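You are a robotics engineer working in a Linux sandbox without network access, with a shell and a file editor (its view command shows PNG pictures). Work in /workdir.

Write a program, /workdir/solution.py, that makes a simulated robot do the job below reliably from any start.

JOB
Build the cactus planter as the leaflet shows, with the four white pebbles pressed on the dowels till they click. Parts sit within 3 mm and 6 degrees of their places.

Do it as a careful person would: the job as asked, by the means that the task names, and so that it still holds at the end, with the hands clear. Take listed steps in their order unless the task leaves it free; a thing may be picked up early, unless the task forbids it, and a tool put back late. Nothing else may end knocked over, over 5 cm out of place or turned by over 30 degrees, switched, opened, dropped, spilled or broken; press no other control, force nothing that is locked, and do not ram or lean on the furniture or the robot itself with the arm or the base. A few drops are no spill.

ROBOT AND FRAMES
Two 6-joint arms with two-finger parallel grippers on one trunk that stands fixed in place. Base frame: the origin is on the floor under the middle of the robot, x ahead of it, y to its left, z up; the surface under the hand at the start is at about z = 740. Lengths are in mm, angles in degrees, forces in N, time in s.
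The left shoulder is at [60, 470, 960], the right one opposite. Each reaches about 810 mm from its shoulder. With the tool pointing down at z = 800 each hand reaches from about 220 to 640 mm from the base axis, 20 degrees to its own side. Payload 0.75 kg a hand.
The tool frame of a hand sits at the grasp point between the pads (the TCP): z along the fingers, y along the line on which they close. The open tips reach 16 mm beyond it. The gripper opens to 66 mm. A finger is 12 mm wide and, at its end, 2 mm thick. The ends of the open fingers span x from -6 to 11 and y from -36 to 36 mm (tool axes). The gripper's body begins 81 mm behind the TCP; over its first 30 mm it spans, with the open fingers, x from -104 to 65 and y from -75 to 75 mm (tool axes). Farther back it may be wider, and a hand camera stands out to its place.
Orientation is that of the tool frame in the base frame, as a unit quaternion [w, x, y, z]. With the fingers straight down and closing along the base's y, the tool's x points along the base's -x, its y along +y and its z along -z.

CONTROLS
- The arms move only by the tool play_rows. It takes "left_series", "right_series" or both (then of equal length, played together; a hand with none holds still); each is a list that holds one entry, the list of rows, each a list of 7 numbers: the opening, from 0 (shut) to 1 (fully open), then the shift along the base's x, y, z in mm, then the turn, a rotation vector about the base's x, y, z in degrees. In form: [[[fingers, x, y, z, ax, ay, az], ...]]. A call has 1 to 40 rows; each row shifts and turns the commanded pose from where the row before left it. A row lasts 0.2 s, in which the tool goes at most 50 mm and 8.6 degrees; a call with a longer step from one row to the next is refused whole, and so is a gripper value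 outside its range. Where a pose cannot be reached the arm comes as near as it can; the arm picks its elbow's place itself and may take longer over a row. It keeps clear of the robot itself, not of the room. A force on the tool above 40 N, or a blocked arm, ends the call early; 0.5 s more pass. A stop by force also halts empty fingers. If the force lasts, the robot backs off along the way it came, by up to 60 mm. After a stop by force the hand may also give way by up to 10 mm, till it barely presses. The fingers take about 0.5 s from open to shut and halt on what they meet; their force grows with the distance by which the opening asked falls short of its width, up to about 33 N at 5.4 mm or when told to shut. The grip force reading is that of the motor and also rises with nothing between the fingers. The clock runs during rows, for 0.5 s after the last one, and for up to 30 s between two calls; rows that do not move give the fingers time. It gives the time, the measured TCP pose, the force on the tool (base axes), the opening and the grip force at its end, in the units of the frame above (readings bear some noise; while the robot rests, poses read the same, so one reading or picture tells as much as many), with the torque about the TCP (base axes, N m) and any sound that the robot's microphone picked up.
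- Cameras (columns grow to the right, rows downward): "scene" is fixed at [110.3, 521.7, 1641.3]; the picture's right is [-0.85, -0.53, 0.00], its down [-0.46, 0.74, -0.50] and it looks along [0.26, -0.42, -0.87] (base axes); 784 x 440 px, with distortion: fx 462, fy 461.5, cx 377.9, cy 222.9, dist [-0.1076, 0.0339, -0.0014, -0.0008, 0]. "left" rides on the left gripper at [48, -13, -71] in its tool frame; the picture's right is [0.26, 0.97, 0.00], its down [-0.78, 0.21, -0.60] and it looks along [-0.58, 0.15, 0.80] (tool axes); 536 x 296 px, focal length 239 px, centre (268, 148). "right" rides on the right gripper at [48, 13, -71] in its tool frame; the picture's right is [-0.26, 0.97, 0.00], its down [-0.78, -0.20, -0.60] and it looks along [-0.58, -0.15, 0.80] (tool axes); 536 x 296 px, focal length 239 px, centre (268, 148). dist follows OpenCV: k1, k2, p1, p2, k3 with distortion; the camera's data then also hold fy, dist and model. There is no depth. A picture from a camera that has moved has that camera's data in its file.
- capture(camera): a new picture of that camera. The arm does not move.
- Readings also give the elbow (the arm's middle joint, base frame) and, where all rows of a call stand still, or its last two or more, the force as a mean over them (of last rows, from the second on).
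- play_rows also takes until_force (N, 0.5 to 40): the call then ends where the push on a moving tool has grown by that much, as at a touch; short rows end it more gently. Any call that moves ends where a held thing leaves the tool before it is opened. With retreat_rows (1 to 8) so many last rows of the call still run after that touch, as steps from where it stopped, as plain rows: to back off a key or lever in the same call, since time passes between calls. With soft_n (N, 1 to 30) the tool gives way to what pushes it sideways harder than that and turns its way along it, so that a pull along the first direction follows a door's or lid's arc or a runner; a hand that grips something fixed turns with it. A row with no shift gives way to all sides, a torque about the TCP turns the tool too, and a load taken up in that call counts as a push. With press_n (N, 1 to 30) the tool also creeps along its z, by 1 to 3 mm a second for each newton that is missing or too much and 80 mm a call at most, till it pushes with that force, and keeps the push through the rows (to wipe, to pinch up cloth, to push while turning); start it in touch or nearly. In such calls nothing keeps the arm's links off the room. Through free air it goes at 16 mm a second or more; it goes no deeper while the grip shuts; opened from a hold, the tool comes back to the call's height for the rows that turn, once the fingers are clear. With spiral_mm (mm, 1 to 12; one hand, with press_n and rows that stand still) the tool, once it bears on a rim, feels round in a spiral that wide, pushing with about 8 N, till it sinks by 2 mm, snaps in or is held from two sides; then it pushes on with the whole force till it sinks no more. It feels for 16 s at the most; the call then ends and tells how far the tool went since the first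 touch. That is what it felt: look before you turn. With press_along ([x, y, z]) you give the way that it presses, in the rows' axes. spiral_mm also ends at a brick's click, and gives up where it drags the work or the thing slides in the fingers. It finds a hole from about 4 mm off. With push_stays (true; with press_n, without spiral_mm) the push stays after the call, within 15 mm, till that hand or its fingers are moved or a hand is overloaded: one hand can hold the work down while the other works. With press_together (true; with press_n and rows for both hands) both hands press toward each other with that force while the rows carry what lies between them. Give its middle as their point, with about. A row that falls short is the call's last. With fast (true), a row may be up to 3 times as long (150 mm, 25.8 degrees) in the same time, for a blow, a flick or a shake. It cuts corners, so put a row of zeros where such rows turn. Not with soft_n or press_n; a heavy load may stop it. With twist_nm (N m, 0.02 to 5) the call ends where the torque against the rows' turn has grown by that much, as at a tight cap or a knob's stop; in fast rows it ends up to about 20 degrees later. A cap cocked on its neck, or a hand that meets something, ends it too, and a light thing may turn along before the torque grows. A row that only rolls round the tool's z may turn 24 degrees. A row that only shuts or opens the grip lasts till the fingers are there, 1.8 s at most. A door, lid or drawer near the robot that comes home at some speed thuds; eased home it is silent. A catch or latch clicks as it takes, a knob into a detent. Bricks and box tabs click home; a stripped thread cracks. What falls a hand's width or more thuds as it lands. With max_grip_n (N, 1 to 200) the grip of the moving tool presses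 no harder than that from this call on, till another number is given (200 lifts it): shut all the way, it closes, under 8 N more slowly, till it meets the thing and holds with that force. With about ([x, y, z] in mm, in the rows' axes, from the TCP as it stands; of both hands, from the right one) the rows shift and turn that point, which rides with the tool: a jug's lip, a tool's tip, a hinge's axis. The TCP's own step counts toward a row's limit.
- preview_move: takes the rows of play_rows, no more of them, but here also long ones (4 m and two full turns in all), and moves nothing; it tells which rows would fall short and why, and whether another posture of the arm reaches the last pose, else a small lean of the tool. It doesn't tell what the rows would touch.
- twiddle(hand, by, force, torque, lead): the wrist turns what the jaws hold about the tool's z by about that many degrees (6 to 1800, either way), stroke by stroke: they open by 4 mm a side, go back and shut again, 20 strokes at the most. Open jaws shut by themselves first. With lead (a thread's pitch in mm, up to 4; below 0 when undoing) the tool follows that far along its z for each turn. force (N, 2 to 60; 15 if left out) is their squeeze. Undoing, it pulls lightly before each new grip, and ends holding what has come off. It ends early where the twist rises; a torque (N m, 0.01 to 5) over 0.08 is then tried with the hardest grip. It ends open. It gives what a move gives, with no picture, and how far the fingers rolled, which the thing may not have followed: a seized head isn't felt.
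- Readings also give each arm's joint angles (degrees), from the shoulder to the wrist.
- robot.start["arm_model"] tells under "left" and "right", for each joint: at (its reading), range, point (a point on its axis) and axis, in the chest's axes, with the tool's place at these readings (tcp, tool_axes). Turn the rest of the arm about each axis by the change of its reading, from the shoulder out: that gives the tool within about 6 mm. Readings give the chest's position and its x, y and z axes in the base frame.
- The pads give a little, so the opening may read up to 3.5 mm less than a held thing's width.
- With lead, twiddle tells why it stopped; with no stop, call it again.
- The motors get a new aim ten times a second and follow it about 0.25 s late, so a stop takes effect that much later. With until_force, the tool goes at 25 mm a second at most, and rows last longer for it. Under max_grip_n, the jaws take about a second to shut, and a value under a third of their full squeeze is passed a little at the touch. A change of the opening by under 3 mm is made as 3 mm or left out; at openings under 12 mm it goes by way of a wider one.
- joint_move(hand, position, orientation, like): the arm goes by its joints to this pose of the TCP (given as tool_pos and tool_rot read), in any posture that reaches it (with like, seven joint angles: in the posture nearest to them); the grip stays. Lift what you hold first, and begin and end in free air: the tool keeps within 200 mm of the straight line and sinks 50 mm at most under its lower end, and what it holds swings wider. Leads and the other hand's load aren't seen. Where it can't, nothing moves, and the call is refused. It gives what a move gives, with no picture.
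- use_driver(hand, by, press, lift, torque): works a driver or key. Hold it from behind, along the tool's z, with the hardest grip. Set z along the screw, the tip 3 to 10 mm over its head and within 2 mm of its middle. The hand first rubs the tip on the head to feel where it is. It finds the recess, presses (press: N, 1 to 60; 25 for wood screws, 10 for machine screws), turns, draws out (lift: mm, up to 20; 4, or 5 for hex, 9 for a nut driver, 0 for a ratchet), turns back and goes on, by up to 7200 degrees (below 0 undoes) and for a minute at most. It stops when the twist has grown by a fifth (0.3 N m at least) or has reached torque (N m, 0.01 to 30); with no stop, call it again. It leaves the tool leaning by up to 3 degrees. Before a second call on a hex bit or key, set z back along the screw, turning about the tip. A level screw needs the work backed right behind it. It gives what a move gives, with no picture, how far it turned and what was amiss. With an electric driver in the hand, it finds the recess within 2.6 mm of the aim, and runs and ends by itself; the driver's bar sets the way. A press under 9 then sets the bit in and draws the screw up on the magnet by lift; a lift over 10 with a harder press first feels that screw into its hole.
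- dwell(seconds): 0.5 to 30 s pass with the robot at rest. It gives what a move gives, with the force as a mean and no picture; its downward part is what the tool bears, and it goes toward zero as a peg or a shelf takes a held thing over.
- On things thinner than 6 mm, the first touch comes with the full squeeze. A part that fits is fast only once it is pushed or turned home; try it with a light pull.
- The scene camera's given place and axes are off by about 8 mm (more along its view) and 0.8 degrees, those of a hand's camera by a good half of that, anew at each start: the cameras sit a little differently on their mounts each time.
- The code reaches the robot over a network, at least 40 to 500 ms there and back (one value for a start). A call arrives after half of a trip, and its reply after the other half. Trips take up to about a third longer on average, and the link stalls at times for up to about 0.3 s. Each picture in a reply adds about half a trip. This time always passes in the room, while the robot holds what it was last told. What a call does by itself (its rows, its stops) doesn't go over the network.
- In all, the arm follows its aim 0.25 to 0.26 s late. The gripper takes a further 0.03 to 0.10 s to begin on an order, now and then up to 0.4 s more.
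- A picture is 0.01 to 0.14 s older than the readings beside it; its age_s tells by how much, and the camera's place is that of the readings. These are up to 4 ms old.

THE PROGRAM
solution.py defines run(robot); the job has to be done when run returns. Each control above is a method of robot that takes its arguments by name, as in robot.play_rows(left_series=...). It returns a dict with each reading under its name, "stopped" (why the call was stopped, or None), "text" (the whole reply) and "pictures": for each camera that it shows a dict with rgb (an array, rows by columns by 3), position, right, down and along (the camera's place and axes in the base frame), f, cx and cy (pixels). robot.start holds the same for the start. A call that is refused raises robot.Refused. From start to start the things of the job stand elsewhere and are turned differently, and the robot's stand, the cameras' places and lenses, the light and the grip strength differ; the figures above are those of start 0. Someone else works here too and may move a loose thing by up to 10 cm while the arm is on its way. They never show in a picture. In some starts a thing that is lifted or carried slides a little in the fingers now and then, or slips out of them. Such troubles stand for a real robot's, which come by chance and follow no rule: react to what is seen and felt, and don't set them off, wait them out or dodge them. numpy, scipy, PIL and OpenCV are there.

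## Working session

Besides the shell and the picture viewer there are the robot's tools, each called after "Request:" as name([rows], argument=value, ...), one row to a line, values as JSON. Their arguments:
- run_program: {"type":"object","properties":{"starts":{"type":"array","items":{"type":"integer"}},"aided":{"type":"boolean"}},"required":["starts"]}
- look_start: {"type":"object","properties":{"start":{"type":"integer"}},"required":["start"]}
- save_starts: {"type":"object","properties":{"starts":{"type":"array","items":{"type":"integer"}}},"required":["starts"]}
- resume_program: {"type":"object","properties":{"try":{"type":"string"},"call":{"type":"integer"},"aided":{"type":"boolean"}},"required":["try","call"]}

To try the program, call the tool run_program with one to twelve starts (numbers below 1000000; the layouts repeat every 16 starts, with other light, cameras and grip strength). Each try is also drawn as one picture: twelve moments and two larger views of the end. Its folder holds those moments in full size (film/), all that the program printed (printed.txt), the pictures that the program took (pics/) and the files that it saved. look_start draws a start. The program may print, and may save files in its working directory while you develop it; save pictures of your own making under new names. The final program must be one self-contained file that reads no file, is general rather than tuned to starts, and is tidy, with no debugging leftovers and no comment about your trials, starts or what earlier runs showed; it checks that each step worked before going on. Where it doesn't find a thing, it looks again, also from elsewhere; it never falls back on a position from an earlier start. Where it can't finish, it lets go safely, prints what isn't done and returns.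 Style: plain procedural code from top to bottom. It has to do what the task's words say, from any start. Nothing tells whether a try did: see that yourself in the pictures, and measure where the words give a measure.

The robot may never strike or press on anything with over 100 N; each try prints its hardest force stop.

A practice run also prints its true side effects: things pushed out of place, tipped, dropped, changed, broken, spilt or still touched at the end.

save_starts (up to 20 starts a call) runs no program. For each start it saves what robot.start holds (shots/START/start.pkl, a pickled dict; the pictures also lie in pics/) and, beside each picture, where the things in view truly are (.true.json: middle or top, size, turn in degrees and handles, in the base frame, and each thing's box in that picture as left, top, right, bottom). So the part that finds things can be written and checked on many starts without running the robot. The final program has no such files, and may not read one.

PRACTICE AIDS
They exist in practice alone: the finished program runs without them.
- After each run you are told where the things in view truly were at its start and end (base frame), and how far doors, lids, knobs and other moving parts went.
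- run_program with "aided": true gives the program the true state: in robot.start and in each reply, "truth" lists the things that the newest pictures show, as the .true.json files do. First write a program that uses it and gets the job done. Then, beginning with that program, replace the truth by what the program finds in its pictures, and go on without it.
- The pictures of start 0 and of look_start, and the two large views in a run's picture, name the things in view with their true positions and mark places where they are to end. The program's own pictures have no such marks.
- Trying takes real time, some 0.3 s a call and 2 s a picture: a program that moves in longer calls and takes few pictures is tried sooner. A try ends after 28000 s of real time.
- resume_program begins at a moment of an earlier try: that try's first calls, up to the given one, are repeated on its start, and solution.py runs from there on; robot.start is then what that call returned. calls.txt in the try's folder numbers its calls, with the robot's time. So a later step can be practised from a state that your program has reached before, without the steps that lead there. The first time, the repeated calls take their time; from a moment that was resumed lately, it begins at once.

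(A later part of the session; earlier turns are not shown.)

```bash
cd /workdir; wc -l src/*; cat src/p1* src/p2* src/p3*
```

```text
   146 src/p1_geometry.py
   128 src/p2_shapes.py
   185 src/p3_motion.py
   364 src/p4_vision.py
   312 src/p5_find.py
   394 src/p6_plan.py
   268 src/p7_look.py
   403 src/p8_handle.py
   145 src/p9_job.py
  2345 total
"""Builds the cactus planter: slats over the dowels, pebbles, gravel bed, cacti.

The hand cameras first survey the table. These pictures calibrate both arms and show
where the parts lie. Each part is then looked at from nearby, taken, put in its place
and checked. Lengths are in mm, angles in radians, poses are 4 x 4 matrices.
"""
from contextlib import suppress
from copy import copy
from itertools import product
from types import SimpleNamespace

import cv2
import numpy as np
from scipy.optimize import linear_sum_assignment
from scipy.spatial import ConvexHull
from scipy.spatial.transform import Rotation

cv2.setNumThreads(1)

DEG = np.pi / 180
TABLE = 740.0
HANDS = ("left", "right")
SIDE = {"left": -1, "right": 1}
UP = np.array([0.0, 0.0, 1.0])


def say(*words): #dev
    with open("dev.txt", "a") as f: print(*[np.round(w, 2) if isinstance(w, (float, np.ndarray, list)) else w for w in words], file=f) #dev
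class Trouble(Exception):
    """A step did not work out."""


# ---------------------------------------------------------------- poses

def turn(axis, angle):
    """The pose that turns about x, y or z (axis 0, 1 or 2); angle may be an array."""
    angle = np.asarray(angle, float)
    out = np.tile(np.eye(4), angle.shape + (1, 1))
    i, j = (axis + 1) % 3, (axis + 2) % 3
    out[..., i, i] = out[..., j, j] = np.cos(angle)
    out[..., j, i] = np.sin(angle)
    out[..., i, j] = -np.sin(angle)
    return out


def shift(x=0.0, y=0.0, z=0.0):
    out = np.eye(4)
    out[:3, 3] = x, y, z
    return out


def nudge(step):
    """The pose given by a rotation vector and a shift."""
    out = shift(*step[3:])
    out[:3, :3] = cv2.Rodrigues(np.array(step[:3], float))[0]
    return out


def pose_from(axes, place):
    out = shift(*place)
    out[:3, :3] = Rotation.from_matrix(axes).as_matrix()
    return out


def step_of(pose):
    """The inverse of nudge."""
    return np.r_[Rotation.from_matrix(pose[:3, :3]).as_rotvec(), pose[:3, 3]]


def inverse(pose):
    return np.linalg.inv(pose)


def apply(pose, points):
    return np.asarray(points, float) @ pose[:3, :3].T + pose[:3, 3]


def length(vectors):
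    return np.linalg.norm(vectors, axis=-1)


def yaw_of(pose):
    return np.arctan2(pose[1, 0], pose[0, 0])


def lean_of(pose):
    """The angle between the pose's z axis and the vertical."""
    return np.arccos(np.clip(pose[2, 2], -1, 1))


def flat_pose(x, y, z, yaw):
    return shift(x, y, z) @ turn(2, yaw)


# ---------------------------------------------------------------- the arms

ELBOW_AHEAD = 59.55
WRIST_TO_TCP = 199.7
TOOL_DOWN = turn(1, np.pi)
JOINT_LOW = np.array([-170, -100, 22, -150, 12, -168]) * DEG
JOINT_HIGH = np.array([170, 68.5, 160, 150, 120, 168]) * DEG
PAD_X = 3.0
TIP_Z = 16.0
FULL_OPENING = 66.0


def stated_build(hand):
    """An arm's geometry as its readings assume it; mount is the camera's pose in the tool frame."""
    side = SIDE[hand]
    axes = np.array([[-0.2564 * side, 0.9666, 0.0], [-0.7757, -0.2060 * side, -0.5967],
                     [-0.5768, -0.1528 * side, 0.8025]])
    return SimpleNamespace(side=side, shoulder=shift(60, -470 * side, 960), upper=300.0, fore=300.0,
                           offsets=np.zeros(6), mount=pose_from(axes.T, (48.15, 12.85 * side, -71.15)))


def arm_links(build, joints):
    """The frames after each of the six joints."""
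    angles = np.moveaxis(joints + build.offsets, -1, 0)
    links = [build.shoulder @ turn(2, build.side * angles[0])]
    links.append(links[-1] @ turn(1, angles[1]))
    links.append(links[-1] @ shift(ELBOW_AHEAD, 0, build.upper) @ turn(1, angles[2] - np.pi / 2))
    links.append(links[-1] @ shift(build.fore) @ turn(0, build.side * angles[3]))
    links.append(links[-1] @ turn(1, angles[4]))
    links.append(links[-1] @ turn(0, build.side * angles[5]))
    return links


def tool_at(build, joints):
    return arm_links(build, joints)[-1] @ shift(WRIST_TO_TCP) @ turn(1, np.pi / 2)


def joints_for(build, tool):
    """Joint readings for one or many tool poses; a pose out of reach gives a straight arm."""
    tool = inverse(build.shoulder) @ tool
    wrist = tool[..., :3, 3] - WRIST_TO_TCP * tool[..., :3, 2]
    heading = np.arctan2(wrist[..., 1], wrist[..., 0])
    rise = np.arctan2(wrist[..., 2], length(wrist[..., :2]))
    span, upper, fore = length(wrist), np.hypot(ELBOW_AHEAD, build.upper), build.fore
    over = np.arccos(np.clip((upper**2 + span**2 - fore**2) / (2 * upper * span), -1, 1))
    under = np.arccos(np.clip((fore**2 + span**2 - upper**2) / (2 * fore * span), -1, 1))
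    lift = np.arctan2(build.upper, ELBOW_AHEAD) - rise - over
    rest = turn(1, rise - under) @ turn(2, -heading) @ tool @ turn(1, -np.pi / 2)
    return np.stack([build.side * heading, lift, np.pi / 2 + under - rise - lift,
                     build.side * np.arctan2(rest[..., 1, 0], -rest[..., 2, 0]),
                     np.arccos(np.clip(rest[..., 0, 0], -1, 1)),
                     build.side * np.arctan2(rest[..., 0, 1], rest[..., 0, 2])], -1) - build.offsets


# ---------------------------------------------------------------- shapes

PLATE = 17.0
SLAT = 13.0
DOWEL_TOP = 67.0
DOWELS = np.array([[83.0, 38.0], [83.0, -38.0], [-83.0, 38.0], [-83.0, -38.0]])
BED = (140.0, 50.0, 52.0)
HOLE_PITCH = 46.0
STEM = 16.5
PEBBLE = 20.0


def solid(corners, colour, rounding=0.0):
    """A convex piece: its face planes, and points along its edges with the faces that meet there."""
    corners = np.array(corners, float)
    hull = ConvexHull(corners)
    normals = hull.equations[:, :3]
    points, ways, faces = [], [], []
    for i, triangle in enumerate(hull.simplices):
        for k, j in enumerate(hull.neighbors[i]):
            if j > i and normals[i] @ normals[j] < 0.99999:
                start, end = corners[np.delete(triangle, k)]
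                count = int(np.ceil(length(end - start) / 4))
                points += [start + (end - start) * (n + 0.5) / count for n in range(count)]
                ways += [(end - start) / count] * count
                faces += [normals[[i, j]]] * count
    centre = (corners.max(0) + corners.min(0)) / 2
    return SimpleNamespace(colour=colour, corners=corners[hull.vertices], centre=centre, rounding=rounding,
                           radius=length(corners - centre).max(),
                           planes=np.unique(hull.equations.round(5), axis=0),
                           points=np.array(points), ways=np.array(ways), faces=np.array(faces))


def circle(count):
    angles = np.arange(count) * 2 * np.pi / count
    return np.c_[np.cos(angles), np.sin(angles), np.zeros(count)]


def block(size, colour, at=(0, 0, 0), rounding=0.6):
    signs = np.array([[x, y, z] for x in (-1, 1) for y in (-1, 1) for z in (-1, 1)])
    return solid(signs * np.array(size) / 2 + at, colour, rounding)


def turned(profile, colour, at=(0, 0, 0), section=circle(16)):
    """A piece as from a lathe, given by pairs of height and radius."""
    return solid(np.vstack([section * radius + height * UP for height, radius in profile]) + at, colour)


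def hole(x, y, z, radius=4.6):
    """The rim of a hole in a level face."""
    rim = circle(16) * radius
    return SimpleNamespace(colour="hole", corners=rim + [x, y, z], centre=np.array([x, y, z], float),
                           radius=radius, rounding=0.0, planes=None, points=rim + [x, y, z],
                           ways=np.cross(UP, rim) * np.pi / 8, faces=np.tile([UP, -UP], (16, 1, 1)))


def slat_shape(size, colour):
    return [block((size, 22, SLAT), colour, rounding=1.2)] + [
        hole(end * (size / 2 - 12), 0, face * SLAT / 2) for end in (-1, 1) for face in (-1, 1)]


def stone(size, lumps, profile, colour):
    """A lumpy oval piece; lumps are the first three harmonics of its girth, in per cent."""
    girth = 1 + np.hstack([circle(24)[np.arange(24) * k % 24, :2] for k in (1, 2, 3)]) @ lumps / 100
    return turned(np.array(profile) * [size[2] / 2, 1], colour, section=circle(24) * girth[:, None] * size / 2)


def pebble_shape():
    profile = [(-1, 0.71), (-0.85, 0.84), (-0.6, 0.94), (-0.2, 1), (0.2, 1), (0.6, 0.95), (0.85, 0.85), (1, 0.74)]
    return [stone((24.7, 22.9, PEBBLE), (0, 0, 0, 0, 0, 3.6), profile, "white"), hole(0, 0, -PEBBLE / 2, 4.4)]


def cactus_shape(size, lumps, colour, flower=None):
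    profile = [(-1, 0.76), (-0.9, 0.84), (-0.7, 0.92), (-0.4, 0.98), (0, 1), (0.4, 0.94), (0.7, 0.795), (0.9, 0.58), (1, 0.35)]
    pieces = [stone(size, lumps, profile, colour),
              turned([(-STEM, 3.4), (1 - STEM, 3.95), (0, 3.95)], "wood", at=-UP * size[2] / 2)]
    if flower:
        pieces.append(turned([(0, 2.6), (4.5, 7)], flower, at=UP * size[2] / 2))
    return pieces


SHAPES = {
    "slat board": [block((260, 240, 8), "blue")],
    "cactus board": [block((230, 210, 8), "blue"), block((200, 30, 18), "rail", at=(0, 74.5, 13))],
    "base": [block((196, 106, PLATE - 2.6), "orange", at=(0, 0, 1.3))] + [
        turned([(PLATE, 4), (DOWEL_TOP - 1.5, 4), (DOWEL_TOP, 3)], "wood", at=(x, y, -PLATE / 2), section=circle(12))
        for x, y in DOWELS],
    "long slat": slat_shape(190, "dark"),
    "short slat": slat_shape(100, "red"),
    "pebble": pebble_shape(),
    "bed": [block(BED, "grey")] + [hole(n * HOLE_PITCH, 0, BED[2] / 2) for n in (-1, 0, 1)],
    "round cactus": cactus_shape((31.9, 28.9, 29.5), (-2.3, -1.5, 0, -0.2, -1.5, -3.1), "lime", "pink"),
    "tall cactus": cactus_shape((24.6, 20.5, 53.1), (2.3, 1.0, 0, -0.45, 3.5, -0.8), "green"),
    "flat cactus": cactus_shape((33.4, 17.3, 40.4), (3.4, 1.5, 0, -0.2, 1.7, -1.9), "teal", "yellow"),
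}
CORNERS = {kind: np.vstack([piece.corners for piece in pieces]) for kind, pieces in SHAPES.items()}


def finger_shape(side):
    """One finger of the shut gripper, from rows of z and the spans in x and y there."""
    rows = [(15.5, (-1.5, 7.5), (0, 2.6)), (-17, (-11, 15), (2.2, 15.5)), (-36, (-20, 19.5), (5.5, 22.5)),
            (-48, (-24, 27), (6, 28)), (-85, (-20, 20), (5, 25))]
    return [solid([[x, side * y, z] for z, xs, ys in pair for x in xs for y in ys], "black")
            for pair in zip(rows, rows[1:])]


COLOURS = sorted({piece.colour for pieces in SHAPES.values() for piece in pieces})
FINGERS = {side: finger_shape(side) for side in (-1, 1)}


def hit_distances(piece, pose, eye, rays, swell=0.0):
    """How many ray lengths from the eye each ray enters the piece; infinite where it misses."""
    out = np.full(len(rays), np.inf)
    towards = apply(pose, piece.centre) - eye
    along = rays @ towards
    near = towards @ towards - along**2 / (rays**2).sum(1) < (piece.radius + 2 * abs(swell)) ** 2
    if piece.planes is None or not near.any():
        return out
    normals = piece.planes[:, :3] @ pose[:3, :3].T
    gaps = normals @ (eye - pose[:3, 3]) + piece.planes[:, 3] - swell
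    rates = rays[near] @ normals.T + 1e-9
    crossings = -gaps / rates
    enter = np.where(rates < 0, crossings, -np.inf).max(1)
    leave = np.where(rates > 0, crossings, np.inf).min(1)
    out[near] = np.where((enter < leave) & (leave > 0), enter, np.inf)
    return out


# ---------------------------------------------------------------- moving

FRICTION = np.array([0.3, 0.85, 0.45, 0.12, 0.12, 0.3]) * DEG
STICKY = np.array([0, 1, 0, 0, 0, 1])  # joints that are left leaning on their friction after a move
NIMBLE = [1, 3, 4, 5]  # joints that make the fine steps
NOD = np.array([0, 0.5, 0, 0, 0, 0]) * DEG
STIFFNESS = np.array([43, 265, 227, 10, 37, 10]) * 1000.0  # N mm a radian
PARKED = np.array([-18, -14, 107, 0, 87, -18]) * DEG
OVERRUN = 1.4 * DEG  # how far the aim may pass the limits within which poses are planned


def new_arm(hand):
    """joints are as read, aim is what the motors were last told, lead the part of it that overcomes friction."""
    return SimpleNamespace(hand=hand, stated=stated_build(hand), true=stated_build(hand), joints=None, aim=None,
                           lead=np.zeros(6), order=FULL_OPENING, opening=FULL_OPENING, load=0.0, held=None)


def tool_of(arm):
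    return tool_at(arm.true, arm.joints)


def listen(world, reply):
    world.clicks += any(word in str(reply.get("heard")) for word in ("snap", "click"))
    if "heard" in reply: say("HEARD", reply["heard"]) #dev
    return reply


def note(world, reply):
    world.time = reply["time"]
    for hand, arm in world.arms.items():
        axes = Rotation.from_quat(np.roll(reply[hand + "_tool_rot"], -1)).as_matrix()
        arm.joints = joints_for(arm.stated, pose_from(axes, reply[hand + "_tool_pos"]))
        arm.opening = reply[hand + "_gripper_width"]
        arm.load = reply[hand + "_ft_force"][2]
    return listen(world, reply)


def aim_for(joints):
    """The aim at which these joints rest in the middle of their friction, against gravity."""
    sag = np.zeros(np.shape(joints))
    sag[..., 1] = -0.65 - 1.25 * np.sin(joints[..., 1])
    sag[..., 2] = -0.57
    sag[..., 3] = 0.45 * np.sin(joints[..., 3])
    sag[..., 4] = -0.3 * np.sin(joints[..., 1] + joints[..., 2] + joints[..., 4])
    return joints + sag * DEG


def play(world, arm, aims):
    """Sends the motors through these aims, one a row."""
    rows = []
    for aim in np.clip(aims, JOINT_LOW - OVERRUN, JOINT_HIGH + OVERRUN):
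        before, after = tool_at(arm.stated, np.array([arm.aim, aim]))
        move = after[:3, 3] - before[:3, 3]
        spin = step_of(after @ inverse(before))[:3] / DEG
        parts = int(max(length(move) / 49, length(spin) / 8.4)) + 1
        rows += [np.r_[arm.order / FULL_OPENING, move / parts, spin / parts].tolist()] * parts
        arm.aim = aim
    for first in range(0, len(rows), 40):
        reply = note(world, world.robot.play_rows(**{arm.hand + "_series": [rows[first:first + 40]]}))
        stopped = reply["stopped"] or "out of reach" in reply["text"] and "it could not go that far"
        if stopped:
            anchor(world, arm, arm.joints)
        if arm.held and arm.opening < 3:
            stopped = "the held thing left the tool"
        if stopped:
            raise Trouble(f"the {arm.hand} arm stopped: {stopped}")


def anchor(world, arm, joints):
    """Goes to these joints, or else nearer to the parked ones, by an absolute move.

    Afterwards the aim is known exactly, whereas over many rows small errors add up."""
    for share in (0, 0.03, 0.1, 0.3):
        arm.aim, arm.lead = aim_for(np.clip(joints + share * (PARKED - joints), JOINT_LOW, JOINT_HIGH)), np.zeros(6)
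        tool = tool_at(arm.stated, arm.aim)
        with suppress(world.robot.Refused):
            return note(world, world.robot.joint_move(
                hand=arm.hand, position=tool[:3, 3].tolist(),
                orientation=np.roll(Rotation.from_matrix(tool[:3, :3]).as_quat(), 1).tolist(),
                like=np.insert(arm.aim / DEG, 2, 0).tolist()))
    raise Trouble(f"the {arm.hand} arm does not move")


def densely(waypoints, count=12):
    return np.vstack([waypoints[0]] + [np.linspace(a, b, count + 1)[1:] for a, b in zip(waypoints, waypoints[1:])])


def glide(world, arm, waypoints, pace=36.0):
    """Goes through joint waypoints at pace mm a row, pushing each joint through its friction."""
    path = densely([arm.joints, *waypoints])
    tools = tool_at(arm.stated, path)
    shifts = length(np.diff(tools[:, :3, 3], axis=0))
    turns = length(np.diff(tools[:, :3, :3], axis=0).reshape(-1, 9)) / np.sqrt(2)
    effort = np.r_[0, np.cumsum(np.maximum(shifts, turns / DEG * 4.7) / pace + 1e-9)]
    count = int(effort[-1]) + 3
    speeds = np.minimum(2.5, np.minimum(np.arange(count) + 1, count - np.arange(count)))
    marks = np.r_[0, np.cumsum(speeds)] / speeds.sum() * effort[-1]
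    stops = np.column_stack([np.interp(marks, effort, angles) for angles in path.T])
    push = np.tanh(np.diff(stops, axis=0) / speeds[:, None] * speeds.sum() / FRICTION * 3) * FRICTION
    aims = aim_for(stops[1:]) + push
    arm.lead = push[-1] * STICKY
    play(world, arm, [*aims, aims[-1], aim_for(stops[-1]) + arm.lead])


def between(start, end, share):
    """The pose this share of the straight way from start to end."""
    pose = nudge(np.r_[step_of(end @ inverse(start))[:3] * share, 0, 0, 0]) @ start
    pose[:3, 3] = start[:3, 3] + share * (end[:3, 3] - start[:3, 3])
    return pose


def line(arm, start, end):
    """Joint waypoints on the straight way between two tool poses."""
    step = step_of(inverse(start) @ end)
    shares = np.linspace(0, 1, int(max(length(step[3:]) / 12, length(step[:3]) / (4 * DEG))) + 2)[1:]
    tools = np.array([between(start, end, share) for share in shares])
    return np.clip(joints_for(arm.true, tools), JOINT_LOW - DEG, JOINT_HIGH + DEG)


def slide(world, arm, tool, pace=10.0):
    glide(world, arm, line(arm, tool_of(arm), tool), pace)


def twists(frame, origin):
    """How turns about and shifts along a frame's axes move a body, as seen at the origin."""
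    axes = frame[:3, :3]
    return np.block([[axes, np.zeros((3, 3))], [np.cross(axes.T, origin - frame[:3, 3]).T, axes]])


def joint_twists(build, joints, origin):
    return np.column_stack([twists(link, origin)[:, axis] * (1 if axis == 1 else build.side)
                            for link, axis in zip(arm_links(build, joints), (2, 1, 1, 0, 1, 0))])


def miss(arm, tool, point):
    """The turn and the shift, of a point of the tool frame, that are lacking to the wanted tool pose."""
    now = tool_of(arm)
    return np.r_[step_of(tool @ inverse(now))[:3], apply(tool, point) - apply(now, point)]


def fine_step(arm, point, wanted):
    """The change of the nimble joints that turns and shifts a point of the tool frame so; the tool may lean for it."""
    weights = np.array([25, 25, 100, 1, 1, 1])
    moves = joint_twists(arm.true, arm.joints, apply(tool_of(arm), point))[:, NIMBLE]
    step = np.zeros(6)
    step[NIMBLE] = np.linalg.lstsq(moves * weights[:, None], wanted * weights, rcond=None)[0]
    return step


def inch(world, arm, tool, point, rows=1):
    """A fine step, never upward, that brings a point of the tool frame nearer to its place.

    The motors ignore very small changes, so the step begins with a nod that stays within the shoulder's friction."""
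    wanted = miss(arm, tool, point) * [0.5, 0.5, 0.6, 0.5, 0.5, 1]
    wanted[5] = min(wanted[5], 0)
    step = fine_step(arm, point, wanted)
    lead = arm.lead.copy()
    lead[1] = max(lead[1], 0.75 * FRICTION[1])
    if abs(step[5]) > 0.2 * DEG:
        lead[5] = 0.75 * FRICTION[5] * np.sign(step[5])
    aims = arm.aim + lead - arm.lead + np.outer(np.arange(1, rows + 1) / rows, step)
    arm.lead = lead
    play(world, arm, [aims[0] - NOD, *aims, aims[-1]])


def wiggle(world, arm, point, radius):
    """Leads a point of the tool frame round in a level spiral and back, twisting the tool a little."""
    shares = np.arange(1, 25) / 24
    angles = shares * 7 * np.pi
    steps = [fine_step(arm, point, np.r_[0, 0, 0.2 * DEG * np.sin(0.6 * angle), np.cos(angle), np.sin(angle), 0])
             * radius * np.sqrt(share) for share, angle in zip(shares, angles)]
    play(world, arm, [*(arm.aim + steps), arm.aim, arm.aim])


def push(world, arm, point, force):
    """Presses a point of the tool frame straight down, by aiming each joint as far on as that force bends it."""
    bend = -force * joint_twists(arm.true, arm.joints, apply(tool_of(arm), point))[5] / STIFFNESS
    play(world, arm, arm.aim + np.outer([0.25, 0.5, 0.75, 1, 1], bend))


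def set_opening(world, arm, opening):
    arm.order = min(opening, FULL_OPENING)
    play(world, arm, [arm.aim] * 2)
```

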